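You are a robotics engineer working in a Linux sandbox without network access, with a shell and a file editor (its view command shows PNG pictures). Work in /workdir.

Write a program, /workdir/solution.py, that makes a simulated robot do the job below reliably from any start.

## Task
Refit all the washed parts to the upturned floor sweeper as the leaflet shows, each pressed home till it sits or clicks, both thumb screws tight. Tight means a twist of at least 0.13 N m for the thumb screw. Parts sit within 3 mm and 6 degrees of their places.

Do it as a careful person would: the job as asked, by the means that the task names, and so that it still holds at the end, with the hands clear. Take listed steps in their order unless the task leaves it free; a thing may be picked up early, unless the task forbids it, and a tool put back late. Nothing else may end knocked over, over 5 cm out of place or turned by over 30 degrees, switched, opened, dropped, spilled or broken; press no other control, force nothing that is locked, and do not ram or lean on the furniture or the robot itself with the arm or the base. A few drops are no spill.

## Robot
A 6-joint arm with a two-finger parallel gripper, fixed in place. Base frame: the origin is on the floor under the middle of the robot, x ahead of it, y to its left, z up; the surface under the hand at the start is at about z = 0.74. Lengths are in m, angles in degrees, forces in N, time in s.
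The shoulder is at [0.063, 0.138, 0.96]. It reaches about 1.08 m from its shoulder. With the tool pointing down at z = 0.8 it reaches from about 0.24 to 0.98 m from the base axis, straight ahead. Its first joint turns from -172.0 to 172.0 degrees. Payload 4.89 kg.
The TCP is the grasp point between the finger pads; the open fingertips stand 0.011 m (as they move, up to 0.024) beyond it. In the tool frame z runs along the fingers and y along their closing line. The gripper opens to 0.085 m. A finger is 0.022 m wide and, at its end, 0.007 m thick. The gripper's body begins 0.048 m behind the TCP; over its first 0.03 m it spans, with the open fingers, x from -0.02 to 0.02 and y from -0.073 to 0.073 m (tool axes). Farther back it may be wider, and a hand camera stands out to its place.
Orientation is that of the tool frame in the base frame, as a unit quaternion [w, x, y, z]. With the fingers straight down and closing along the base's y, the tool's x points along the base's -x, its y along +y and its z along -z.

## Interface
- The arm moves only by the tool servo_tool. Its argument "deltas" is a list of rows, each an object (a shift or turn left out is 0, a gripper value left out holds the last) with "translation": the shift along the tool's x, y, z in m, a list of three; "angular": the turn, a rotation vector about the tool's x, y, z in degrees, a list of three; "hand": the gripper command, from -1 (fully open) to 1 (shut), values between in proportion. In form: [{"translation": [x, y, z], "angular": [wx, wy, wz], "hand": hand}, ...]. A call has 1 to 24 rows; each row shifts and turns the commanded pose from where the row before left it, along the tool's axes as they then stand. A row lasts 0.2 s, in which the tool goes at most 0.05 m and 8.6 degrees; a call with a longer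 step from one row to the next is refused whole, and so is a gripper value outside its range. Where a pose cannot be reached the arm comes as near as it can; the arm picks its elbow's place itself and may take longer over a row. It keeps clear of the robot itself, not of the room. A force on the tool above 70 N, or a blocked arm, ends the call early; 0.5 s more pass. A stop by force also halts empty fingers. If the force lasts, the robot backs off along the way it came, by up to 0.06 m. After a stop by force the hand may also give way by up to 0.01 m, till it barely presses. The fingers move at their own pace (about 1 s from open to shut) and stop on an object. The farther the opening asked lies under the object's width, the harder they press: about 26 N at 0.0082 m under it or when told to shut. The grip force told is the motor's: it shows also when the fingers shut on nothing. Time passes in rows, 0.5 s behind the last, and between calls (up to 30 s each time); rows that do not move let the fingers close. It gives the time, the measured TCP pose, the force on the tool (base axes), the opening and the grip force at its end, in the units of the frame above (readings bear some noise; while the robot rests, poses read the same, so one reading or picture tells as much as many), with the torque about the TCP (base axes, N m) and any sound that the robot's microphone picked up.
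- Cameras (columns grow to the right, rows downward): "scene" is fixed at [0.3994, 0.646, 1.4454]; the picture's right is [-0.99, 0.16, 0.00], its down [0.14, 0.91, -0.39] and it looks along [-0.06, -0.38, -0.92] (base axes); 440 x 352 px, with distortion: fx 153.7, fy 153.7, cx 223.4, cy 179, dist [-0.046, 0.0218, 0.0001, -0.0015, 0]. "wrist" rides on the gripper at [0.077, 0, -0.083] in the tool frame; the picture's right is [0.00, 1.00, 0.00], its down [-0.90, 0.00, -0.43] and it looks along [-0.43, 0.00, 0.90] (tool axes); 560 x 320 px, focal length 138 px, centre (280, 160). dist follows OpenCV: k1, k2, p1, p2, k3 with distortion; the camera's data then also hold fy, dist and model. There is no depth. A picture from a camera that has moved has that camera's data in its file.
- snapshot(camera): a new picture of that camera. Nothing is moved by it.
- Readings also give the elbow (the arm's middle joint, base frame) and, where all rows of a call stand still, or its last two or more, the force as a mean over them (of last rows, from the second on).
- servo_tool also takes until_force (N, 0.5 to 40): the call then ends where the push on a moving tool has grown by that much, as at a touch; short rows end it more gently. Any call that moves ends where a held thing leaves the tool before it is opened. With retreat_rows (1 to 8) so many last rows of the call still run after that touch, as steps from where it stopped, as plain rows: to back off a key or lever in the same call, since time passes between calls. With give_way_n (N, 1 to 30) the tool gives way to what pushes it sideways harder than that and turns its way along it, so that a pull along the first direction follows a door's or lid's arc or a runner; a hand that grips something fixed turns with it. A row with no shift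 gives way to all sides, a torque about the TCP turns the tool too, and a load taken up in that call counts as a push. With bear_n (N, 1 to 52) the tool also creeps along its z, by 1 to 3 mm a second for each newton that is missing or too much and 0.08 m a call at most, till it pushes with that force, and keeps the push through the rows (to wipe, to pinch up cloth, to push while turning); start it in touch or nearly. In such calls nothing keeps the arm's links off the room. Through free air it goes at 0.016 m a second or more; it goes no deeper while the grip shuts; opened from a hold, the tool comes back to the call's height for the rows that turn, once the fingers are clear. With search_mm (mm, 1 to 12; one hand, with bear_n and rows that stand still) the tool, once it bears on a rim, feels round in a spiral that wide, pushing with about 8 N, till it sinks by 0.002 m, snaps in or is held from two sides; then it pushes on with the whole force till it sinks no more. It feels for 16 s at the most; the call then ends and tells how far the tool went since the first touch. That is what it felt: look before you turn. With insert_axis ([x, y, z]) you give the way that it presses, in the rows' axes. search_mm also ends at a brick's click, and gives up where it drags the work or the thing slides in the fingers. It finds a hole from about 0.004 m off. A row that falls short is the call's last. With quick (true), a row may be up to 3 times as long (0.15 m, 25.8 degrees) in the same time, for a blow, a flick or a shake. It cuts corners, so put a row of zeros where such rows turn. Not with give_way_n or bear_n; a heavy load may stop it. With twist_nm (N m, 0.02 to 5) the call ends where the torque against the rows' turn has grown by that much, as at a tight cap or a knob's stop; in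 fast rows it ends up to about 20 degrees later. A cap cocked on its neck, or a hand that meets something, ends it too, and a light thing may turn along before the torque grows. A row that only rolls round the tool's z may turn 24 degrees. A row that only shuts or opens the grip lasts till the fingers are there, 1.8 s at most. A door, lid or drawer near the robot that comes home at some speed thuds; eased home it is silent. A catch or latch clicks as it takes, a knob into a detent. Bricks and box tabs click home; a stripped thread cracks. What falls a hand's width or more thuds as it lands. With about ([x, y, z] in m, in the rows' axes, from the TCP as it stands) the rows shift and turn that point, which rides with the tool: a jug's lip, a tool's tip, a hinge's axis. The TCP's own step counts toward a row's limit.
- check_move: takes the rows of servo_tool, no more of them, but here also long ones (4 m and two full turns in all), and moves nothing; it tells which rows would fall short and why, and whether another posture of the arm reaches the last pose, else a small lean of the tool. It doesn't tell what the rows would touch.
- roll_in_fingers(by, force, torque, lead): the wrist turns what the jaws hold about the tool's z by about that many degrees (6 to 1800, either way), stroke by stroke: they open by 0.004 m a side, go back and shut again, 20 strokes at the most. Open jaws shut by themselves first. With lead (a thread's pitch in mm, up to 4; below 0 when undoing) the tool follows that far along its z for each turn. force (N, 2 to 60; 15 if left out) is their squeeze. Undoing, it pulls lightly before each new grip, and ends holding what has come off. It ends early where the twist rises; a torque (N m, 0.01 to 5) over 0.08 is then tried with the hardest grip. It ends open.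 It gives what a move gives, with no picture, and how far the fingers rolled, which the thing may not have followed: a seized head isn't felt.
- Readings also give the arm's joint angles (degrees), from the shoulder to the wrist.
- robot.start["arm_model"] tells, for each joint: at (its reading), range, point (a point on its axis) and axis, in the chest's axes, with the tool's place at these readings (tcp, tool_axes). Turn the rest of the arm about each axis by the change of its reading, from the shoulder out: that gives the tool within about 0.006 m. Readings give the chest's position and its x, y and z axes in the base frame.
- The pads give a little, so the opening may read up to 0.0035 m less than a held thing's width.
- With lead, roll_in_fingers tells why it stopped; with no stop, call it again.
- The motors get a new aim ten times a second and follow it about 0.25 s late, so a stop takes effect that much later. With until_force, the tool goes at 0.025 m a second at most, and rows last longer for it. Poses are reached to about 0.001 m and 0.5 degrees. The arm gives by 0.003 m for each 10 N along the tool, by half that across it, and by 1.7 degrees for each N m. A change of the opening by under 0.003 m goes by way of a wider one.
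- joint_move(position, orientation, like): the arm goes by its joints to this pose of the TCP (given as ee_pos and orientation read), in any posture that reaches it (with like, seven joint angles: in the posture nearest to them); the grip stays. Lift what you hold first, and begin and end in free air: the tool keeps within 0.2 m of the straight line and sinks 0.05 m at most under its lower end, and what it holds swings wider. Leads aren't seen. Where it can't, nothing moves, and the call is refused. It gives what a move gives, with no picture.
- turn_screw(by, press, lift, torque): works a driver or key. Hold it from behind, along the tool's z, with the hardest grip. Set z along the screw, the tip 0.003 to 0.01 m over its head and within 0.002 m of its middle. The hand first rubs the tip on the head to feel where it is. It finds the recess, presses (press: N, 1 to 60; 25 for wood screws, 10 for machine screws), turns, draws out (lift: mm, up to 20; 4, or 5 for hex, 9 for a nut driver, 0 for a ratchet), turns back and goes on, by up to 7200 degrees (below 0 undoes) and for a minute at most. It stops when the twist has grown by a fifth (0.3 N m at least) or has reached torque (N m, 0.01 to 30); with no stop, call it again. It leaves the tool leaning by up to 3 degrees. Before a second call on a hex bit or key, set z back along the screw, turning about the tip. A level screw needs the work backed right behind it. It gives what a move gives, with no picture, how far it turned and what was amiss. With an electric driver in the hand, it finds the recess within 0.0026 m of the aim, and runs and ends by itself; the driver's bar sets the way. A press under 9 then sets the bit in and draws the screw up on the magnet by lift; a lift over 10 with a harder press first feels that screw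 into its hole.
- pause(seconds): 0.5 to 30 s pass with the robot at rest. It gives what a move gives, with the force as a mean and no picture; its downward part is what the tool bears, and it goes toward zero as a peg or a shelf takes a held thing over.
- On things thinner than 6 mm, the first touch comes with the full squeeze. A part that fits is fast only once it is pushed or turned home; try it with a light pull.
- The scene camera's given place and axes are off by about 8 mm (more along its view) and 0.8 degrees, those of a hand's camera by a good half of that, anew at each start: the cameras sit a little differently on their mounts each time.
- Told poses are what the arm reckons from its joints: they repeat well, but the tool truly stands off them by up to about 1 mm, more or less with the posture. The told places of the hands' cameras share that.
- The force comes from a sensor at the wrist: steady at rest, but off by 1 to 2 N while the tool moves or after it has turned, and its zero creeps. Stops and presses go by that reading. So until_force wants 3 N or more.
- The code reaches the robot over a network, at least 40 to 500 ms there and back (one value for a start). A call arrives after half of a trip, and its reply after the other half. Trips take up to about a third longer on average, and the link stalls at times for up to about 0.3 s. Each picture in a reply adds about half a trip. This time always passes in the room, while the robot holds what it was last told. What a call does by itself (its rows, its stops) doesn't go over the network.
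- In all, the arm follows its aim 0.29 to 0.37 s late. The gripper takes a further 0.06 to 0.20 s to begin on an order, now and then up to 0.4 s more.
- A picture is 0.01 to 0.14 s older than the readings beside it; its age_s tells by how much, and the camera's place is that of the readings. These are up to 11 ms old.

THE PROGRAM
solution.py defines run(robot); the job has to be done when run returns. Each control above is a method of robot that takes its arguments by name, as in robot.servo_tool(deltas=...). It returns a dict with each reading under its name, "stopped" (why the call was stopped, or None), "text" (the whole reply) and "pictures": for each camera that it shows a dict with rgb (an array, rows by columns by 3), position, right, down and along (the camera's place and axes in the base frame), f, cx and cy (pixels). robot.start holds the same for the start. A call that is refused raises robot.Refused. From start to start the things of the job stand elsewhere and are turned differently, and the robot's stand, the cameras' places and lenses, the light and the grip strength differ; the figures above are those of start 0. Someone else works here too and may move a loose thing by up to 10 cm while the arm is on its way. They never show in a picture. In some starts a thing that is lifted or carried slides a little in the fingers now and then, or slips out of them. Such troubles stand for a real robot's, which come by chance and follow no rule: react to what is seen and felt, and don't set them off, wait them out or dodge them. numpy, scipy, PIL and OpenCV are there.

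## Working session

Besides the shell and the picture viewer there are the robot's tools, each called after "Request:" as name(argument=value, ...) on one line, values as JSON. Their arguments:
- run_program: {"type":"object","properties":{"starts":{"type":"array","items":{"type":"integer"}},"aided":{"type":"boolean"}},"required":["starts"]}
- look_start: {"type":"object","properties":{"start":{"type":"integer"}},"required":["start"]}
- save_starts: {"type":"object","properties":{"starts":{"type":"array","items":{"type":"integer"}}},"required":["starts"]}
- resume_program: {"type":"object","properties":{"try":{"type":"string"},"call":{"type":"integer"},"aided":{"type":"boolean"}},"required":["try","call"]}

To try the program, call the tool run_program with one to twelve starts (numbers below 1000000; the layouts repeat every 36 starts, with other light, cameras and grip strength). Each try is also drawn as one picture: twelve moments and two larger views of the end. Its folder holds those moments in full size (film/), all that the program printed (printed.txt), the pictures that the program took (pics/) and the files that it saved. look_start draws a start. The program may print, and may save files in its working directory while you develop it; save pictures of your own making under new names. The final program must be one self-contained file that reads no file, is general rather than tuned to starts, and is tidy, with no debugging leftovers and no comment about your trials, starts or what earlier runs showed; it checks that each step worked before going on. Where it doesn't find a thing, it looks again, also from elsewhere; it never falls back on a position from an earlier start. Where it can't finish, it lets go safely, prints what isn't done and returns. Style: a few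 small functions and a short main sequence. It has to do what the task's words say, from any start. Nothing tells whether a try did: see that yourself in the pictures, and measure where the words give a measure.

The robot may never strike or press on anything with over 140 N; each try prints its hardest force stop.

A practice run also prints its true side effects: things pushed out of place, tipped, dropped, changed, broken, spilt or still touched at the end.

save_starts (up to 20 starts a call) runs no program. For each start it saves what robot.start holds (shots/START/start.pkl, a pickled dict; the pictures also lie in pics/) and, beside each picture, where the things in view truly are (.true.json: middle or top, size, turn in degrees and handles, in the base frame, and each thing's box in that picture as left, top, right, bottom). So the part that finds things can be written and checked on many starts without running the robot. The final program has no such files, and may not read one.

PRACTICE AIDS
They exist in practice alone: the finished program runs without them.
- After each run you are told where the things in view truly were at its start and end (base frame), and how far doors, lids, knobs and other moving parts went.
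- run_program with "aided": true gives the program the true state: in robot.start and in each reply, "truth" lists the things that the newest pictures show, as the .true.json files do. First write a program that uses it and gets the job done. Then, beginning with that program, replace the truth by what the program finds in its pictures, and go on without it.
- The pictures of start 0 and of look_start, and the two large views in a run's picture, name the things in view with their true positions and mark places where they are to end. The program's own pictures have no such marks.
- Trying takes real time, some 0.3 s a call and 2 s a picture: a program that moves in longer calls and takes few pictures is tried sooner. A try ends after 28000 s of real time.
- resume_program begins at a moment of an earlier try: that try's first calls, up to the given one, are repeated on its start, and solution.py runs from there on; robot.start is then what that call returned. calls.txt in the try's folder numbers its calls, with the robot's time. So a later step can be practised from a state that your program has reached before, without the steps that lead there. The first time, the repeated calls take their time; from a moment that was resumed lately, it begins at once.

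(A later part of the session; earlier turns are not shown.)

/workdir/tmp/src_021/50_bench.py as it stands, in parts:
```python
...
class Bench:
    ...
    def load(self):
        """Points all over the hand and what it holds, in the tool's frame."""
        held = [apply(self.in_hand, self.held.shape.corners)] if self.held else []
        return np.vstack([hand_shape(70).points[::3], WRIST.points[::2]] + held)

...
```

Request:
run_program(starts=[51,46,33,60,61,62,63,64,65,66,67,68], aided=true)

```text
start 51: the program ran to its end; ended at 1434 s after 466 calls; force stops 0; side effects: none; picture: runs/021_start51/film.png
truly, at the start (base frame, m): floor sweeper body middle [0.472, 0.347, 0.776], turned 130.0 degrees; roller bearing middle [0.403, 0.76, 0.754], turned 154.0 degrees; roller bearing middle [0.352, 0.687, 0.754], turned 101.0 degrees; brush roller middle [0.199, 0.525, 0.762], turned -45.0 degrees; battery pack middle [0.255, 0.684, 0.758], turned -5.0 degrees; battery cover middle [0.337, 0.583, 0.747], turned 139.0 degrees; pleated filter middle [0.7, 0.171, 0.757], turned -35.0 degrees; pleated filter middle [0.395, 0.637, 0.757], turned -43.0 degrees; wheel unit middle [0.77, 0.351, 0.769], turned -41.0 degrees; corner brush middle [0.342, 0.8, 0.751], turned -94.0 degrees; thumb screw middle [0.171, 0.421, 0.756], turned 147.0 degrees; wheel unit middle [0.88, 0.47, 0.769], turned -55.0 degrees; corner brush middle [0.792, 0.008, 0.751], turned 34.0 degrees; thumb screw middle [0.041, 0.656, 0.756], turned 157.0 degrees; roller guard middle [0.602, 0.047, 0.753], turned 122.0 degrees; wiper strip middle [0.668, 0.273, 0.753], turned 44.0 degrees
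truly, at the end (base frame, m): floor sweeper body middle [0.472, 0.348, 0.776], turned 131.0 degrees; brush roller middle [0.46, 0.336, 0.79], turned 131.0 degrees; battery cover middle [0.519, 0.389, 0.809], turned -50.0 degrees; wheel unit middle [0.536, 0.248, 0.804], turned -49.0 degrees; corner brush middle [0.491, 0.483, 0.813], turned -110.0 degrees; thumb screw middle [0.56, 0.34, 0.809], turned 60.0 degrees; wheel unit middle [0.383, 0.427, 0.804], turned -49.0 degrees; corner brush middle [0.612, 0.358, 0.813], turned 130.0 degrees; thumb screw middle [0.477, 0.437, 0.809], turned -5.0 degrees; roller guard middle [0.459, 0.338, 0.807], turned 131.0 degrees; wiper strip middle [0.424, 0.307, 0.807], turned -50.0 degrees; front caster middle [0.564, 0.427, 0.811], turned 131.0 degrees; dust cup middle [0.394, 0.282, 0.792], turned -50.0 degrees; dust cup lid middle [0.394, 0.282, 0.817], turned -49.0 degrees; leaflet middle [0.623, 0.634, 0.873], turned -49.0 degrees; roller holder middle [0.187, 0.513, 0.753], turned -45.0 degrees
bearing: the fingers missed it
All parts are fitted and both screws are tight.

start 46: the program ran to its end; ended at 1299 s after 426 calls; force stops 0; side effects: none; picture: runs/021_start46/film.png
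truly, at the start (base frame, m): floor sweeper body middle [0.551, 0.395, 0.776], turned -46.0 degrees; roller bearing middle [0.254, 0.734, 0.754], turned -178.0 degrees; roller bearing middle [0.415, 0.736, 0.754], turned -69.0 degrees; brush roller middle [0.305, 0.56, 0.762], turned -45.0 degrees; battery pack middle [0.494, 0.804, 0.758], turned -165.0 degrees; battery cover middle [0.47, 0.597, 0.747], turned -133.0 degrees; pleated filter middle [0.801, 0.171, 0.757], turned 31.0 degrees; pleated filter middle [0.298, 0.678, 0.757], turned -23.0 degrees; wheel unit middle [0.908, 0.349, 0.769], turned 45.0 degrees; corner brush middle [0.342, 0.778, 0.751], turned -164.0 degrees; thumb screw middle [0.444, 0.674, 0.756], turned 66.0 degrees; wheel unit middle [0.815, 0.377, 0.769], turned -60.0 degrees; corner brush middle [1.022, 0.321, 0.751], turned 65.0 degrees; thumb screw middle [0.313, 0.417, 0.756], turned 118.0 degrees; roller guard middle [0.689, 0.13, 0.753], turned -45.0 degrees; wiper strip middle [0.863, 0.056, 0.753], turned 121.0 degrees
truly, at the end (base frame, m): floor sweeper body middle [0.551, 0.395, 0.776], turned -46.0 degrees; brush roller middle [0.563, 0.407, 0.79], turned 134.0 degrees; battery cover middle [0.506, 0.352, 0.809], turned 134.0 degrees; wheel unit middle [0.645, 0.322, 0.804], turned 134.0 degrees; corner brush middle [0.415, 0.388, 0.813], turned -165.0 degrees; thumb screw middle [0.552, 0.306, 0.809], turned 47.0 degrees; wheel unit middle [0.48, 0.491, 0.804], turned -46.0 degrees; corner brush middle [0.541, 0.259, 0.813], turned 74.0 degrees; thumb screw middle [0.462, 0.398, 0.809], turned 39.0 degrees; roller guard middle [0.563, 0.406, 0.807], turned -46.0 degrees; wiper strip middle [0.596, 0.439, 0.807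], turned 134.0 degrees; front caster middle [0.465, 0.311, 0.811], turned -46.0 degrees; dust cup middle [0.624, 0.467, 0.792], turned -46.0 degrees; dust cup lid middle [0.624, 0.467, 0.817], turned -46.0 degrees; roller holder middle [0.293, 0.547, 0.753], turned -45.0 degrees; leaflet middle [0.795, 0.649, 0.873], turned -51.0 degrees
battery: something is in the way of the fingers
All parts are fitted and both screws are tight.

start 33: the program ran to its end; ended at 1339 s after 411 calls; force stops 0; side effects: none; picture: runs/021_start33/film.png
truly, at the start (base frame, m): floor sweeper body middle [0.375, 0.437, 0.776], turned -42.0 degrees; roller bearing middle [0.27, 0.606, 0.754], turned 157.0 degrees; roller bearing middle [0.222, 0.819, 0.754], turned -57.0 degrees; brush roller middle [0.129, 0.595, 0.762], turned -45.0 degrees; battery pack middle [0.334, 0.777, 0.758], turned -172.0 degrees; battery cover middle [0.155, 0.664, 0.747], turned 136.0 degrees; pleated filter middle [0.604, 0.047, 0.757], turned 97.0 degrees; pleated filter middle [0.253, 0.953, 0.757], turned -97.0 degrees; wheel unit middle [0.803, 0.361, 0.769], turned -139.0 degrees; corner brush middle [0.226, 0.73, 0.751], turned -46.0 degrees; thumb screw middle [0.295, 0.71, 0.756], turned -37.0 degrees; wheel unit middle [0.611, 0.392, 0.769], turned -44.0 degrees; corner brush middle [0.658, 0.321, 0.751], turned -85.0 degrees; thumb screw middle [0.14, 0.467, 0.756], turned -142.0 degrees; roller guard middle [0.522, 0.187, 0.753], turned -41.0 degrees; wiper strip middle [0.735, 0.119, 0.753], turned 155.0 degrees
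truly, at the end (base frame, m): floor sweeper body middle [0.374, 0.437, 0.776], turned -43.0 degrees; brush roller middle [0.385, 0.448, 0.79], turned 138.0 degrees; battery cover middle [0.332, 0.391, 0.809], turned -43.0 degrees; wheel unit middle [0.472, 0.369, 0.804], turned -43.0 degrees; corner brush middle [0.36, 0.297, 0.813], turned -43.0 degrees; thumb screw middle [0.379, 0.348, 0.809], turned -145.0 degrees; wheel unit middle [0.298, 0.528, 0.804], turned -43.0 degrees; corner brush middle [0.239, 0.422, 0.813], turned -163.0 degrees; thumb screw middle [0.285, 0.434, 0.809], turned 85.0 degrees; roller guard middle [0.384, 0.449, 0.807], turned -42.0 degrees; wiper strip middle [0.417, 0.483, 0.807], turned 137.0 degrees; front caster middle [0.292, 0.348, 0.811], turned 138.0 degrees; dust cup middle [0.443, 0.512, 0.792], turned -43.0 degrees; dust cup lid middle [0.443, 0.512, 0.817], turned 138.0 degrees; roller holder middle [0.116, 0.584, 0.753], turned -45.0 degrees; leaflet middle [0.634, 0.663, 0.873], turned -45.0 degrees
All parts are fitted and both screws are tight.

start 60: the program ran to its end; ended at 1314 s after 425 calls; force stops 0; side effects: none; picture: runs/021_start60/film.png
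truly, at the start (base frame, m): floor sweeper body middle [0.532, 0.472, 0.776], turned -43.0 degrees; roller bearing middle [0.384, 0.352, 0.754], turned -141.0 degrees; roller bearing middle [0.52, 0.909, 0.754], turned 28.0 degrees; brush roller middle [0.27, 0.595, 0.762], turned -45.0 degrees; battery pack middle [0.414, 0.7, 0.758], turned -21.0 degrees; battery cover middle [0.151, 0.766, 0.747], turned 53.0 degrees; pleated filter middle [0.86, 0.095, 0.757], turned 3.0 degrees; pleated filter middle [0.267, 0.7, 0.757], turned 53.0 degrees; wheel unit middle [0.835, 0.322, 0.769], turned -44.0 degrees; corner brush middle [0.289, 0.91, 0.751], turned 24.0 degrees; thumb screw middle [0.232, 0.864, 0.756], turned -61.0 degrees; wheel unit middle [0.725, 0.395, 0.769], turned -50.0 degrees; corner brush middle [0.987, 0.267, 0.751], turned 103.0 degrees; thumb screw middle [0.132, 0.596, 0.756], turned 151.0 degrees; roller guard middle [0.664, 0.123, 0.753], turned -43.0 degrees; wiper strip middle [0.917, 0.307, 0.753], turned -122.0 degrees
truly, at the end (base frame, m): floor sweeper body middle [0.533, 0.473, 0.776], turned -43.0 degrees; brush roller middle [0.544, 0.484, 0.79], turned 137.0 degrees; battery cover middle [0.491, 0.427, 0.809], turned -43.0 degrees; wheel unit middle [0.63, 0.404, 0.804], turned -43.0 degrees; corner brush middle [0.406, 0.45, 0.813], turned 73.0 degrees; thumb screw middle [0.538, 0.384, 0.809], turned -116.0 degrees; wheel unit middle [0.457, 0.565, 0.804], turned -43.0 degrees; corner brush middle [0.52, 0.344, 0.813], turned -163.0 degrees; thumb screw middle [0.444, 0.471, 0.809], turned 13.0 degrees; roller guard middle [0.544, 0.484, 0.807], turned -43.0 degrees; wiper strip middle [0.576, 0.519, 0.807], turned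 137.0 degrees; front caster middle [0.451, 0.384, 0.811], turned -43.0 degrees; dust cup middle [0.602, 0.547, 0.792], turned -43.0 degrees; dust cup lid middle [0.602, 0.547, 0.817], turned 137.0 degrees; leaflet middle [0.712, 0.683, 0.873], turned -47.0 degrees; roller holder middle [0.258, 0.584, 0.753], turned -45.0 degrees
All parts are fitted and both screws are tight.

start 61: the program ran to its end; ended at 1218 s after 407 calls; force stops 0; side effects: none; picture: runs/021_start61/film.png
truly, at the start (base frame, m): floor sweeper body middle [0.537, 0.381, 0.776], turned -45.0 degrees; roller bearing middle [0.137, 0.632, 0.754], turned -52.0 degrees; roller bearing middle [0.359, 0.654, 0.754], turned 35.0 degrees; brush roller middle [0.192, 0.691, 0.757], turned 149.0 degrees; battery pack middle [0.43, 0.614, 0.758], turned 40.0 degrees; battery cover middle [0.361, 0.565, 0.747], turned -38.0 degrees; pleated filter middle [0.761, -0.059, 0.757], turned 50.0 degrees; pleated filter middle [0.413, 0.696, 0.757], turned 50.0 degrees; wheel unit middle [0.881, 0.25, 0.769], turned 41.0 degrees; corner brush middle [0.43, 0.825, 0.751], turned -51.0 degrees; thumb screw middle [0.214, 0.443, 0.756], turned 78.0 degrees; wheel unit middle [0.784, 0.316, 0.769], turned 56.0 degrees; corner brush middle [0.897, 0.4, 0.751], turned 26.0 degrees; thumb screw middle [0.243, 0.787, 0.756], turned 93.0 degrees; roller guard middle [0.66, 0.085, 0.753], turned -51.0 degrees; wiper strip middle [0.674, 0.169, 0.753], turned -48.0 degrees
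truly, at the end (base frame, m): floor sweeper body middle [0.537, 0.382, 0.776], turned -45.0 degrees; brush roller middle [0.548, 0.393, 0.79], turned -45.0 degrees; battery cover middle [0.493, 0.339, 0.809], turned -45.0 degrees; wheel unit middle [0.631, 0.31, 0.804], turned 135.0 degrees; corner brush middle [0.397, 0.362, 0.813], turned -47.0 degrees; thumb screw middle [0.447, 0.384, 0.809], turned 7.0 degrees; wheel unit middle [0.465, 0.477, 0.804], turned 135.0 degrees; corner brush middle [0.516, 0.243, 0.813], turned -44.0 degrees; thumb screw middle [0.538, 0.293, 0.809], turned 38.0 degrees; roller guard middle [0.548, 0.393, 0.807], turned -45.0 degrees; wiper strip middle [0.581, 0.427, 0.807], turned -45.0 degrees; front caster middle [0.451, 0.297, 0.811], turned -45.0 degrees; dust cup middle [0.609, 0.454, 0.792], turned -45.0 degrees; dust cup lid middle [0.609, 0.454, 0.818], turned 135.0 degrees; leaflet middle [0.707, 0.657, 0.873], turned -42.0 degrees; roller holder middle [0.257, 0.512, 0.753], turned -45.0 degrees
All parts are fitted and both screws are tight.

start 62: the program ran to its end; ended at 1284 s after 416 calls; force stops 0; side effects: none; picture: runs/021_start62/film.png
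truly, at the start (base frame, m): floor sweeper body middle [0.473, 0.455, 0.776], turned -48.0 degrees; roller bearing middle [0.042, 0.635, 0.754], turned 108.0 degrees; roller bearing middle [0.065, 0.783, 0.754], turned -127.0 degrees; brush roller middle [0.204, 0.601, 0.762], turned -41.0 degrees; battery pack middle [0.228, 0.769, 0.758], turned -28.0 degrees; battery cover middle [0.275, 0.636, 0.747], turned -45.0 degrees; pleated filter middle [0.929, 0.366, 0.757], turned -84.0 degrees; pleated filter middle [0.083, 0.703, 0.757], turned -31.0 degrees; wheel unit middle [0.682, 0.061, 0.769], turned 108.0 degrees; corner brush middle [0.382, 0.799, 0.751], turned -163.0 degrees; thumb screw middle [0.41, 0.665, 0.756], turned 69.0 degrees; wheel unit middle [0.853, 0.412, 0.769], turned 127.0 degrees; corner brush middle [0.745, 0.34, 0.751], turned 173.0 degrees; thumb screw middle [0.348, 0.727, 0.756], turned -3.0 degrees; roller guard middle [0.567, 0.163, 0.753], turned -41.0 degrees; wiper strip middle [0.645, 0.213, 0.753], turned -42.0 degrees
truly, at the end (base frame, m): floor sweeper body middle [0.471, 0.455, 0.776], turned -48.0 degrees; brush roller middle [0.484, 0.465, 0.79], turned 132.0 degrees; battery cover middle [0.425, 0.414, 0.809], turned 131.0 degrees; wheel unit middle [0.405, 0.553, 0.804], turned 132.0 degrees; corner brush middle [0.447, 0.328, 0.813], turned -171.0 degrees; thumb screw middle [0.383, 0.461, 0.809], turned -19.0 degrees; wheel unit middle [0.562, 0.377, 0.804], turned 132.0 degrees; corner brush middle [0.335, 0.454, 0.813], turned -168.0 degrees; thumb screw middle [0.467, 0.366, 0.809], turned -165.0 degrees; roller guard middle [0.483, 0.465, 0.807], turned -49.0 degrees; wiper strip middle [0.519, 0.497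, 0.808], turned -48.0 degrees; front caster middle [0.381, 0.374, 0.811], turned 131.0 degrees; dust cup middle [0.548, 0.522, 0.792], turned -49.0 degrees; dust cup lid middle [0.548, 0.522, 0.817], turned -48.0 degrees; leaflet middle [0.668, 0.664, 0.873], turned -43.0 degrees; roller holder middle [0.192, 0.588, 0.753], turned -41.0 degrees
All parts are fitted and both screws are tight.

start 63: the program ran to its end; ended at 1162 s after 400 calls; force stops 0; side effects: none; picture: runs/021_start63/film.png
truly, at the start (base frame, m): floor sweeper body middle [0.431, 0.414, 0.776], turned -46.0 degrees; roller bearing middle [0.13, 0.463, 0.754], turned -127.0 degrees; roller bearing middle [0.37, 0.639, 0.754], turned 20.0 degrees; brush roller middle [0.175, 0.555, 0.762], turned -49.0 degrees; battery pack middle [0.108, 0.795, 0.758], turned -64.0 degrees; battery cover middle [0.212, 0.629, 0.747], turned -49.0 degrees; pleated filter middle [0.815, 0.451, 0.757], turned 154.0 degrees; pleated filter middle [0.091, 0.695, 0.757], turned -134.0 degrees; wheel unit middle [0.79, 0.075, 0.769], turned 29.0 degrees; corner brush middle [0.387, 0.822, 0.751], turned -176.0 degrees; thumb screw middle [0.034, 0.66, 0.756], turned 13.0 degrees; wheel unit middle [0.663, 0.363, 0.769], turned -64.0 degrees; corner brush middle [0.687, 0.0, 0.751], turned -175.0 degrees; thumb screw middle [0.293, 0.671, 0.756], turned 157.0 degrees; roller guard middle [0.53, 0.13, 0.753], turned -53.0 degrees; wiper strip middle [0.773, 0.312, 0.753], turned -80.0 degrees
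truly, at the end (base frame, m): floor sweeper body middle [0.43, 0.414, 0.776], turned -47.0 degrees; brush roller middle [0.442, 0.425, 0.79], turned 133.0 degrees; battery cover middle [0.385, 0.372, 0.809], turned 134.0 degrees; wheel unit middle [0.523, 0.34, 0.804], turned 133.0 degrees; corner brush middle [0.406, 0.275, 0.813], turned -46.0 degrees; thumb screw middle [0.341, 0.418, 0.809], turned -78.0 degrees; wheel unit middle [0.361, 0.511, 0.804], turned -46.0 degrees; corner brush middle [0.291, 0.397, 0.813], turned -46.0 degrees; thumb screw middle [0.429, 0.325, 0.809], turned 151.0 degrees; roller guard middle [0.442, 0.425, 0.807], turned -47.0 degrees; wiper strip middle [0.476, 0.457, 0.807], turned 133.0 degrees; front caster middle [0.343, 0.331, 0.811], turned 133.0 degrees; dust cup middle [0.504, 0.484, 0.792], turned -47.0 degrees; dust cup lid middle [0.504, 0.484, 0.817], turned -46.0 degrees; leaflet middle [0.625, 0.667, 0.873], turned -40.0 degrees; roller holder middle [0.161, 0.543, 0.753], turned -49.0 degrees
All parts are fitted and both screws are tight.

start 64: the program ran to its end; ended at 1384 s after 467 calls; force stops 0; side effects: none; picture: runs/021_start64/film.png
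truly, at the start (base frame, m): floor sweeper body middle [0.548, 0.412, 0.776], turned -43.0 degrees; roller bearing middle [0.505, 0.719, 0.754], turned 168.0 degrees; roller bearing middle [0.627, 0.822, 0.754], turned 15.0 degrees; brush roller middle [0.309, 0.563, 0.762], turned -45.0 degrees; battery pack middle [0.163, 0.724, 0.758], turned 40.0 degrees; battery cover middle [0.353, 0.619, 0.747], turned -44.0 degrees; pleated filter middle [0.871, 0.124, 0.757], turned -65.0 degrees; pleated filter middle [0.405, 0.783, 0.757], turned 17.0 degrees; wheel unit middle [0.97, 0.318, 0.769], turned 57.0 degrees; corner brush middle [0.565, 0.776, 0.751], turned -175.0 degrees; thumb screw middle [0.29, 0.447, 0.756], turned 116.0 degrees; wheel unit middle [0.773, 0.333, 0.769], turned 46.0 degrees; corner brush middle [1.013, 0.141, 0.751], turned 113.0 degrees; thumb screw middle [0.536, 0.663, 0.756], turned -163.0 degrees; roller guard middle [0.673, 0.129, 0.753], turned -38.0 degrees; wiper strip middle [0.69, 0.212, 0.753], turned -46.0 degrees
truly, at the end (base frame, m): floor sweeper body middle [0.548, 0.412, 0.776], turned -43.0 degrees; brush roller middle [0.559, 0.423, 0.79], turned 137.0 degrees; battery cover middle [0.504, 0.366, 0.809], turned 137.0 degrees; wheel unit middle [0.645, 0.343, 0.804], turned -43.0 degrees; corner brush middle [0.412, 0.399, 0.813], turned -165.0 degrees; thumb screw middle [0.459, 0.411, 0.809], turned 76.0 degrees; wheel unit middle [0.472, 0.504, 0.804], turned 136.0 degrees; corner brush middle [0.535, 0.284, 0.813], turned -163.0 degrees; thumb screw middle [0.552, 0.323, 0.809], turned -137.0 degrees; roller guard middle [0.559, 0.424, 0.807], turned -43.0 degrees; wiper strip middle [0.591, 0.458, 0.807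], turned -43.0 degrees; front caster middle [0.465, 0.324, 0.811], turned 137.0 degrees; dust cup middle [0.617, 0.487, 0.792], turned -44.0 degrees; dust cup lid middle [0.617, 0.487, 0.817], turned 137.0 degrees; roller holder middle [0.297, 0.551, 0.753], turned -45.0 degrees; leaflet middle [0.816, 0.62, 0.873], turned -43.0 degrees
cover: the fingers missed it
All parts are fitted and both screws are tight.

start 65: the program ran to its end; ended at 651 s after 277 calls; force stops 0; side effects: none; picture: runs/021_start65/film.png
truly, at the start (base frame, m): floor sweeper body middle [0.369, 0.482, 0.776], turned -46.0 degrees; roller bearing middle [0.255, 0.785, 0.754], turned 162.0 degrees; roller bearing middle [0.178, 0.775, 0.754], turned -63.0 degrees; brush roller middle [0.079, 0.889, 0.757], turned -31.0 degrees; battery pack middle [0.308, 0.713, 0.758], turned 94.0 degrees; battery cover middle [0.2, 0.672, 0.747], turned -46.0 degrees; pleated filter middle [0.646, 0.239, 0.757], turned -18.0 degrees; pleated filter middle [-0.018, 0.802, 0.757], turned -43.0 degrees; wheel unit middle [0.751, 0.54, 0.769], turned -115.0 degrees; corner brush middle [0.344, 0.973, 0.751], turned -169.0 degrees; thumb screw middle [-0.036, 0.716, 0.756], turned 159.0 degrees; wheel unit middle [0.653, 0.419, 0.769], turned 174.0 degrees; corner brush middle [0.79, 0.429, 0.751], turned -162.0 degrees; thumb screw middle [0.085, 0.529, 0.756], turned 43.0 degrees; roller guard middle [0.482, 0.177, 0.753], turned -38.0 degrees; wiper strip middle [0.723, 0.289, 0.753], turned -80.0 degrees
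truly, at the end (base frame, m): floor sweeper body middle [0.369, 0.482, 0.776], turned -46.0 degrees; brush roller middle [0.38, 0.494, 0.79], turned -46.0 degrees; battery pack middle [0.324, 0.44, 0.794], turned 133.0 degrees; battery cover middle [0.2, 0.672, 0.747], turned -46.0 degrees; pleated filter middle [0.424, 0.573, 0.792], turned -46.0 degrees; pleated filter middle [0.46, 0.534, 0.792], turned -46.0 degrees; wheel unit middle [0.751, 0.54, 0.769], turned -115.0 degrees; corner brush middle [0.344, 0.973, 0.751], turned -169.0 degrees; thumb screw middle [-0.036, 0.716, 0.756], turned 159.0 degrees; wheel unit middle [0.653, 0.419, 0.769], turned 174.0 degrees; corner brush middle [0.79, 0.429, 0.751], turned -162.0 degrees; thumb screw middle [0.085, 0.529, 0.756], turned 43.0 degrees; roller guard middle [0.38, 0.494, 0.807], turned -46.0 degrees; wiper strip middle [0.414, 0.526, 0.807], turned 134.0 degrees; front caster middle [0.212, 0.835, 0.761], turned 27.0 degrees; dust cup middle [0.442, 0.553, 0.792], turned -46.0 degrees
guard: it slipped out of the fingers
wiper: it slipped out of the fingers
lid: it slipped out of the fingers
lid: it slipped out of the fingers
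lid: it slipped out of the fingers
lid: it slipped out of the fingers
Stopped: the lid could not be fitted. Not fitted: lid, cover, screw, screw, caster, wheel, wheel, brush, brush

start 66: the program ran to its end; ended at 304 s after 112 calls; force stops 0; side effects: none; picture: runs/021_start66/film.png
truly, at the start (base frame, m): floor sweeper body middle [0.505, 0.419, 0.776], turned -48.0 degrees; roller bearing middle [0.469, 0.724, 0.754], turned -156.0 degrees; roller bearing middle [0.414, 0.864, 0.754], turned -59.0 degrees; brush roller middle [0.07, 0.672, 0.757], turned 88.0 degrees; battery pack middle [0.192, 0.76, 0.758], turned 89.0 degrees; battery cover middle [0.314, 0.603, 0.747], turned -49.0 degrees; pleated filter middle [0.873, 0.334, 0.757], turned 32.0 degrees; pleated filter middle [0.395, 0.638, 0.757], turned -149.0 degrees; wheel unit middle [0.607, 0.213, 0.769], turned 33.0 degrees; corner brush middle [0.362, 0.734, 0.751], turned -73.0 degrees; thumb screw middle [0.313, 0.888, 0.756], turned -70.0 degrees; wheel unit middle [0.775, 0.191, 0.769], turned 135.0 degrees; corner brush middle [0.952, 0.407, 0.751], turned 6.0 degrees; thumb screw middle [0.25, 0.618, 0.752], turned -88.0 degrees; roller guard middle [0.775, 0.019, 0.753], turned 117.0 degrees; wiper strip middle [0.598, 0.138, 0.753], turned -45.0 degrees
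truly, at the end (base frame, m): floor sweeper body middle [0.505, 0.419, 0.776], turned -48.0 degrees; roller bearing middle [0.464, 0.488, 0.786], turned 133.0 degrees; roller bearing middle [0.57, 0.372, 0.786], turned -47.0 degrees; brush roller middle [0.517, 0.43, 0.79], turned -48.0 degrees; battery pack middle [0.192, 0.76, 0.758], turned 89.0 degrees; battery cover middle [0.314, 0.603, 0.747], turned -49.0 degrees; pleated filter middle [0.873, 0.334, 0.757], turned 32.0 degrees; pleated filter middle [0.395, 0.638, 0.757], turned -149.0 degrees; wheel unit middle [0.607, 0.213, 0.769], turned 33.0 degrees; corner brush middle [0.362, 0.734, 0.751], turned -73.0 degrees; thumb screw middle [0.313, 0.888, 0.756], turned -70.0 degrees; wheel unit middle [0.775, 0.191, 0.769], turned 135.0 degrees; corner brush middle [0.952, 0.407, 0.751], turned 6.0 degrees; thumb screw middle [0.25, 0.618, 0.752], turned -88.0 degrees; roller guard middle [0.811, 0.018, 0.753], turned 135.0 degrees; wiper strip middle [0.598, 0.138, 0.753], turned -45.0 degrees
guard: it slipped out of the fingers
guard: it slipped out of the fingers
guard: it slipped out of the fingers
Stopped: the guard could not be fitted. Not fitted: guard, wiper, cup, battery, filter, filter, lid, cover, screw, screw, caster, wheel, wheel, brush, brush

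start 67: the program ran to its end; ended at 1275 s after 415 calls; force stops 0; side effects: none; picture: runs/021_start67/film.png
truly, at the start (base frame, m): floor sweeper body middle [0.607, 0.151, 0.776], turned -89.0 degrees; roller bearing middle [0.641, 0.336, 0.754], turned 6.0 degrees; roller bearing middle [0.627, 0.447, 0.754], turned 77.0 degrees; brush roller middle [0.488, 0.452, 0.762], turned -94.0 degrees; battery pack middle [0.733, 0.358, 0.758], turned -92.0 degrees; battery cover middle [0.566, 0.432, 0.747], turned -88.0 degrees; pleated filter middle [0.755, -0.342, 0.757], turned -21.0 degrees; pleated filter middle [0.69, 0.575, 0.757], turned 157.0 degrees; wheel unit middle [0.891, -0.269, 0.769], turned -51.0 degrees; corner brush middle [0.545, 0.642, 0.751], turned -112.0 degrees; thumb screw middle [0.625, 0.489, 0.756], turned -173.0 degrees; wheel unit middle [0.578, -0.085, 0.769], turned -124.0 degrees; corner brush middle [0.737, -0.258, 0.751], turned -92.0 degrees; thumb screw middle [0.42, 0.209, 0.756], turned -125.0 degrees; roller guard middle [0.467, -0.119, 0.753], turned -92.0 degrees; wiper strip middle [0.536, -0.332, 0.753], turned 39.0 degrees
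truly, at the end (base frame, m): floor sweeper body middle [0.607, 0.151, 0.776], turned -89.0 degrees; brush roller middle [0.623, 0.152, 0.79], turned -89.0 degrees; battery cover middle [0.545, 0.15, 0.809], turned -89.0 degrees; wheel unit middle [0.624, 0.033, 0.804], turned -89.0 degrees; corner brush middle [0.495, 0.066, 0.813], turned -89.0 degrees; thumb screw middle [0.545, 0.086, 0.809], turned 130.0 degrees; wheel unit middle [0.621, 0.269, 0.804], turned -90.0 degrees; corner brush middle [0.504, 0.228, 0.813], turned 32.0 degrees; thumb screw middle [0.544, 0.214, 0.809], turned 163.0 degrees; roller guard middle [0.623, 0.151, 0.807], turned 91.0 degrees; wiper strip middle [0.67, 0.152, 0.807], turned 90.0 degrees; front caster middle [0.486, 0.15, 0.811], turned -90.0 degrees; dust cup middle [0.709, 0.152, 0.792], turned -90.0 degrees; dust cup lid middle [0.709, 0.152, 0.817], turned -90.0 degrees; leaflet middle [0.898, 0.147, 0.873], turned -95.0 degrees; roller holder middle [0.47, 0.453, 0.753], turned -94.0 degrees
All parts are fitted and both screws are tight.

start 68: the program ran to its end; ended at 1299 s after 411 calls; force stops 0; side effects: none; picture: runs/021_start68/film.png
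truly, at the start (base frame, m): floor sweeper body middle [0.45, 0.453, 0.776], turned -48.0 degrees; roller bearing middle [0.424, 0.886, 0.754], turned -36.0 degrees; roller bearing middle [0.266, 0.746, 0.754], turned -175.0 degrees; brush roller middle [0.156, 0.605, 0.762], turned -41.0 degrees; battery pack middle [0.459, 0.807, 0.758], turned -7.0 degrees; battery cover middle [0.26, 0.628, 0.747], turned -58.0 degrees; pleated filter middle [0.901, 0.157, 0.757], turned 143.0 degrees; pleated filter middle [0.187, 0.753, 0.757], turned 36.0 degrees; wheel unit middle [0.705, 0.367, 0.769], turned -88.0 degrees; corner brush middle [0.372, 0.739, 0.751], turned -69.0 degrees; thumb screw middle [0.271, 0.818, 0.756], turned -98.0 degrees; wheel unit middle [0.613, 0.297, 0.769], turned -105.0 degrees; corner brush middle [0.809, 0.275, 0.751], turned -123.0 degrees; thumb screw middle [0.112, 0.736, 0.756], turned -141.0 degrees; roller guard middle [0.651, 0.108, 0.753], turned 153.0 degrees; wiper strip middle [0.685, 0.197, 0.753], turned -46.0 degrees
truly, at the end (base frame, m): floor sweeper body middle [0.45, 0.453, 0.776], turned -48.0 degrees; brush roller middle [0.461, 0.463, 0.79], turned 132.0 degrees; battery cover middle [0.404, 0.411, 0.809], turned 132.0 degrees; wheel unit middle [0.541, 0.376, 0.804], turned -47.0 degrees; corner brush middle [0.427, 0.326, 0.813], turned -167.0 degrees; thumb screw middle [0.447, 0.364, 0.809], turned -115.0 degrees; wheel unit middle [0.382, 0.551, 0.804], turned -47.0 degrees; corner brush middle [0.314, 0.45, 0.813], turned -167.0 degrees; thumb screw middle [0.361, 0.458, 0.809], turned 55.0 degrees; roller guard middle [0.462, 0.463, 0.807], turned 132.0 degrees; wiper strip middle [0.497, 0.495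, 0.807], turned -48.0 degrees; front caster middle [0.361, 0.371, 0.811], turned -48.0 degrees; dust cup middle [0.525, 0.521, 0.792], turned 132.0 degrees; dust cup lid middle [0.525, 0.521, 0.817], turned -48.0 degrees; leaflet middle [0.733, 0.643, 0.873], turned -51.0 degrees; roller holder middle [0.144, 0.592, 0.753], turned -42.0 degrees
All parts are fitted and both screws are tight.
```

```bash
cd /workdir; ./trb 021_start66 1 22 30; echo ------; ./trb 021_start65 3 18 60
```

```text
 #85 2 p [517.7 427.8 842.] F [2.3 1.7 -3.] w 33.7 
 #86 14 {uf5} p [517.7 428. 816.] F [0.3 -0.7 -0.8] w 33.7 
end 7.5 off [0.37 0.35 -7.75 -0.01 0. -0.02]
 #87 2 p [517.7 428. 815.2] F [-0.2 0.1 -0.2] w 37.3 
 #88 3 p [517.4 428. 860.3] F [-0.2 0.1 -0.9] w 37.6 
 #89 2 p [517.4 428. 860.3] F [0.1 -0.1 -0.8] w 0.0 
 #90 2 p [516.6 428.7 847.4] F [0.2 -0.1 -0.6] w 0.0 
 #91 8 {uf20} p [517.6 429.3 829.8] F [-0.2 0.1 1.8] w 0.0 STOP8 
 #92 2 p [517.2 429.2 845.8] F [-0.4 0.1 -0.6] w 0.0 
proud [-0.3] 
===== guard [773.34 19.71 740. 0. -0. 116.96]
 #93 16 p [773.4 19.4 854.9] F [-1.9 -0.6 1.8] w 85.1 
 #95 18 p [773.2 19.7 854.7] F [-0.1 0.5 -0.4] w 85.1 
recheck guard 0.97 [-1.31 0.35 -0. 0. 0. 0.13] TRUE [-0.1 -1.5 13.] yaw -0.1 tilt 0 foot -62
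grip guard 0.09 True [0. -0. 21.97 0. -0. 180.] [0. 16. -8. -0. 0. 180.]
 #97 5 p [773.8 18.2 816.9] F [-0.2 0.5 0.] w 82.1 
 #98 12 {uf6} p [773.8 18.4 762.4] F [0. 0. 0.7] w 82.1 
 #99 2 p [774.1 18.6 763.6] F [0. 0.5 2.7] w 14.8 
in hand 0.0 1.63
 #100 4 p [773.3 18.7 816.4] F [0.2 0. -0.7] w 14.8 
TROUBLE it slipped out of the fingers
 #101 6 p [773.3 18.5 841.1] F [0.1 -0.1 -0.7] w 14.8 
grip guard 108.52 False [0. -0. 21.97 0. -0. 180.] [774.88 11.84 740. 0. 0. 135.]
 #102 10 p [775.4 11.6 788.6] F [-0.5 0. -0.2] w 14.8 
TROUBLE it slipped out of the fingers
 #103 6 p [775.3 11.6 813.4] F [-0.4 -0.1 -1.] w 14.8 
grip guard 107.96 False [0. -0. 21.97 0. -0. 180.] [774.88 11.84 740. 0. 0. 135.]
 #104 9 p [775. 11.7 788.2] F [-0.2 -0.4 -0.4] w 14.8 
TROUBLE it slipped out of the fingers
 #105 18 {uf4} p [775.4 11.9 763.6] F [0.5 0.3 0.5] w 14.8 STOP11 
 #106 2 p [774.5 11.9 763.6] F [0.5 0. -0.2] w 24.8 
 #107 3 p [775. 11.7 843.5] F [0. 0.1 -0.3] w 24.8 
 #108 2 p [775.1 11.6 843.3] F [0.5 0.4 0.1] w 85.1 
 #109 17 p [505.4 419.2 910.5] F [-1.5 -1.8 1.6] w 85.1 
 #111 16 p [505.5 419.4 910.1] F [-2.8 -2.3 2.5] w 85.1 
------
 #236 2 p [460.7 535.2 868.7] F [-0.4 0.1 -1.2] w 0.0 
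 #237 2 p [460.5 535.3 856.5] F [-0.6 0.4 -0.2] w 0.0 
 #238 9 {uf20} p [461.2 535.5 833.5] F [0.2 0.9 0.7] w 0.0 STOP9 
 #239 2 p [460.9 535.4 855.3] F [0.3 0.6 -1.4] w 0.0 
proud [0.16] 
===== lid [672.18 79.02 740. -0. 0. 4.15]
 #240 23 p [673. 79.4 855.3] F [-3.6 1. 1.1] w 85.0 
 #242 18 p [673. 79.6 855.5] F [-0.7 0.6 -0.3] w 85.0 
recheck lid 1.66 [0.55 0.63 0. 0. -0. 0.12] 
grip lid 0.04 True [-0. 0. 25.88 0. -0. 0.] [0. 102. 8. -0. 0. -0.]
 #244 5 p [672.5 80. 821.2] F [-1. -0.1 0.2] w 60.1 
 #245 13 {uf6} p [672.7 80. 766.] F [0.5 0. -0.1] w 60.1 
 #246 2 p [672.6 80. 766.2] F [0.5 0.3 -0.5] w 49.9 
in hand 0.0 0.32
 #247 4 p [672.9 80.2 821.3] F [0.1 0. -1.6] w 49.9 
 #248 24 p [487.1 459.8 864.6] F [-1.2 0.7 0.2] w 7.0 STOP20: the held thing left the tool 
TROUBLE it slipped out of the fingers
 #249 6 p [488.9 457.5 889.4] F [-0.7 0.8 -0.5] w 0.0 
 #250 24 p [510.7 449.5 928.7] F [2.5 1.3 -1.9] w 85.0 
 #251 3 p [511.2 450.4 930.2] F [2.9 0.4 -1.3] w 85.0 
 #253 15 p [482.7 449.3 930.2] F [1.8 0.2 -1.6] w 85.0 
 #255 15 p [481.7 478.5 930.8] F [-0.2 0. -0.3] w 85.0 
recheck lid 0.47 [60.94 7.7 -15.66 11.22 26.11 120.95] 
found 0 lid 1.46 [566.63 423.41 740. -0. -0. 86.12] 
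===== lid [566.63 423.41 740. -0. -0. 86.12]
 #257 6 p [567.1 422.8 855.1] F [0.2 0.1 -0.2] w 85.0 
 #259 18 p [567.1 422.8 855.1] F [2.1 0.1 -1.6] w 85.0 
recheck lid 1.57 [0.45 -0.36 -0. 0. -0. 0.18] 
grip lid 187.62 False [-6. 0. 25.88 0. -0. 180.] [568.36 260.94 740. 0. 0. 135.]
 #261 24 p [570.1 418.3 822.] F [-1.3 -0.4 0.1] w 85.0 
 #262 1 p [570.2 418.3 820.8] F [-1.1 -0.3 0.] w 85.0 
 #263 12 {uf6} p [570.8 418.7 766.2] F [-1. 0.6 0.] w 85.0 
 #264 2 p [570.9 418.6 766.2] F [-0.5 0.5 0.6] w 13.3 
in hand 0.55 0.3
 #265 4 p [569.8 418.7 821.1] F [-0.4 0. -0.4] w 12.9 
TROUBLE it slipped out of the fingers
 #266 6 p [570. 418.8 845.9] F [-0.9 0.4 -0.7] w 12.9 
grip lid 110.05 False [-6. 0. 25.88 0. -0. 180.] [568.36 260.94 740. 0. 0. 135.]
 #267 13 p [572.6 256. 791.3] F [-0.1 0.2 0.] w 12.9 
TROUBLE it slipped out of the fingers
 #268 6 p [572.8 256. 816.2] F [-0.6 0.4 -0.8] w 12.9 
grip lid 107.49 False [-6. 0. 25.88 0. -0. 180.] [568.36 260.94 740. 0. 0. 135.]
 #269 9 p [572.9 256.2 791.3] F [-0.3 0.3 0.1] w 12.9 
TROUBLE it slipped out of the fingers
 #270 19 {uf4} p [573.7 256.6 766.4] F [0.3 -0.2 0.9] w 12.9 STOP11 
 #271 2 p [573. 256.5 766.2] F [0.4 -0.1 -0.1] w 22.2 
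 #272 3 p [572.9 256.6 846.3] F [0.5 0.5 -0.7] w 22.6 
 #273 2 p [572.9 256.6 846.2] F [0.6 0.2 -0.8] w 85.0 
 #274 19 p [369.5 484.6 909.7] F [3.1 0. -1.7] w 85.0 
 #276 16 p [369.5 484.7 909.7] F [4.2 0.6 -2.8] w 85.0 
```

```bash
cd /workdir && cat show; ./show runs/021_start65 258 260 275; ./py - <<'E'
from dev.lib import *
for n in (258,260,275):
    d=pickle.load(open(f'runs/021_start65/v{n}.pkl','rb'))
    print([t for t in d['truth'] if 'lid' in t['name']])
E
./trb 021_start65 1 4 22; ./trb 021_start65 2 4 22
```

```text
#!/bin/bash
# show run n n n ...  (full frames)
cd /workdir; ./py - "$@" <<'P'
from dev.lib import *
L=Lens(); mosaic([crop(runview(sys.argv[1],int(n),L),w=280,h=160,k=1 if len(sys.argv)>4 else 1.5) for n in sys.argv[2:]],3 if len(sys.argv)>4 else len(sys.argv)-2)
P
[]
[]
[]
 #98 13 {uf6} p [483.8 178.2 762.] F [-0.1 -0.2 1.3] w 82.3 
 #99 2 p [484.3 177.5 769.2] F [-2.2 -2.5 18.9] w 43.3 
in hand 1.72 7.25
 #100 4 p [481.2 178.8 809.5] F [0.2 0.6 -0.9] w 35.9 
TROUBLE it slipped out of the fingers
 #101 6 p [481.2 178.8 809.6] F [0.3 0.3 0.1] w 0.0 STOP1: the held thing left the tool 
 #102 24 p [497.8 165.4 930.6] F [3.1 1.1 -2.6] w 85.0 
 #103 1 p [497.8 165.4 930.5] F [3.4 1.2 -2.3] w 85.0 
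 #105 15 p [470.3 175.9 930.4] F [2.3 -0.1 -1.2] w 85.0 
 #107 15 p [481.7 202.1 930.3] F [-0.3 0. -1.1] w 85.0 
recheck guard 1.31 [95.82 6.72 -0. -0. -0. -9.86] TRUE [0.1 1.7 13.] yaw -0.1 tilt 0 foot -62
===== guard [401.36 235. 740. 0. -0. 131.14]
 #109 15 p [401.7 235.1 854.7] F [2.7 0.4 -1.6] w 85.0 
 #111 18 p [401.6 235.2 854.7] F [4.7 0.8 -2.2] w 85.0 
recheck guard 1.22 [0.19 0.43 -0. 0. -0. 0.07] TRUE [-0. 1.3 13.] yaw -0.2 tilt 0 foot -62
grip guard 1.03 True [-0. 0. 21.97 0. -0. 0.] [0. 16. -8. -0. 0. 180.]
 #113 5 p [400.2 234.6 816.4] F [4.9 0.9 -1.6] w 81.9 
 #114 12 {uf6} p [400.6 234.5 762.2] F [-0.1 0.1 -0.5] w 81.9 
 #115 2 p [400.7 234.5 762.4] F [-0.9 -0.1 2.1] w 72.2 
in hand -0.14 0.43
 #116 4 p [400.4 234.7 816.8] F [-0.1 0.3 -1.2] w 72.2 
 #117 15 p [379.7 494.6 839.9] F [-0.7 -0.8 -0.8] w 72.2 
 #136 2 p [723.7 291. 777.9] F [0.2 0.5 -0.1] w 3.9 
in hand 0.92 -0.35
 #137 4 p [723.2 290.2 832.8] F [0. 0.7 -1.2] w 3.9 
 #138 24 p [662.6 336.8 876.1] F [-1.3 0.9 0.] w 0.0 STOP9: the held thing left the tool {heard: thud}
TROUBLE it slipped out of the fingers
 #139 6 p [663.4 336.1 900.9] F [-0.2 1. -0.9] w 0.0 
 #140 9 p [682.3 321.9 929.7] F [-0.2 0.9 -0.2] w 85.0 
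 #142 15 p [654.2 329.8 930.3] F [-1.1 0.6 -0.4] w 85.0 
 #144 15 p [661.9 357.5 930.] F [-4. -0.5 0.7] w 85.0 
recheck cup 1.14 [0.06 0.06 0. 0. -0. 0.4] 
recheck wheel 1.17 [-0.53 0.41 0. -0. 0. -0.37] TRUE [0.4 1.4 29.] yaw 0.6 tilt 0 foot -62
recheck wiper 0.72 [12.25 -47.59 26. 175.07 41.84 0.] TRUE [-44. 3.1 13.] yaw 0.2 tilt 0 foot -62
recheck filter 0.79 [-0.87 0.75 0. -0. 0. 0.43] TRUE [-0.8 1. 17.] yaw -0.2 tilt 0 foot -62
found 0 wiper 1.42 [721.56 288.94 740. -0. -0. 97.97] TRUE [-0.9 0.7 13.] yaw 0.0 tilt 0 foot -62
===== wiper [721.56 288.94 740. -0. -0. 97.97]
 #146 10 p [722. 289.3 855.] F [-3.1 0.7 1.1] w 85.0 
 #148 18 p [721.9 289.5 854.8] F [0.1 0.5 -0.5] w 85.0 
recheck wiper 1.42 [0.58 0.36 -0. 0. 0. -0.15] TRUE [-1.4 0.3 13.] yaw 0.2 tilt 0 foot -62
grip wiper 0.04 True [-0. 0. 38.25 0. -0. 0.] [0. 63. -8. 0. 0. -0.]
 #150 5 p [721.8 289.4 833.4] F [0. 0.9 0.9] w 13.7 
 #151 13 {uf6} p [721.7 289.5 778.4] F [0.2 -0.8 -0.8] w 13.7 
 #152 2 p [721.7 289.5 778.4] F [-0.3 -0.3 -0.5] w 3.9 
```

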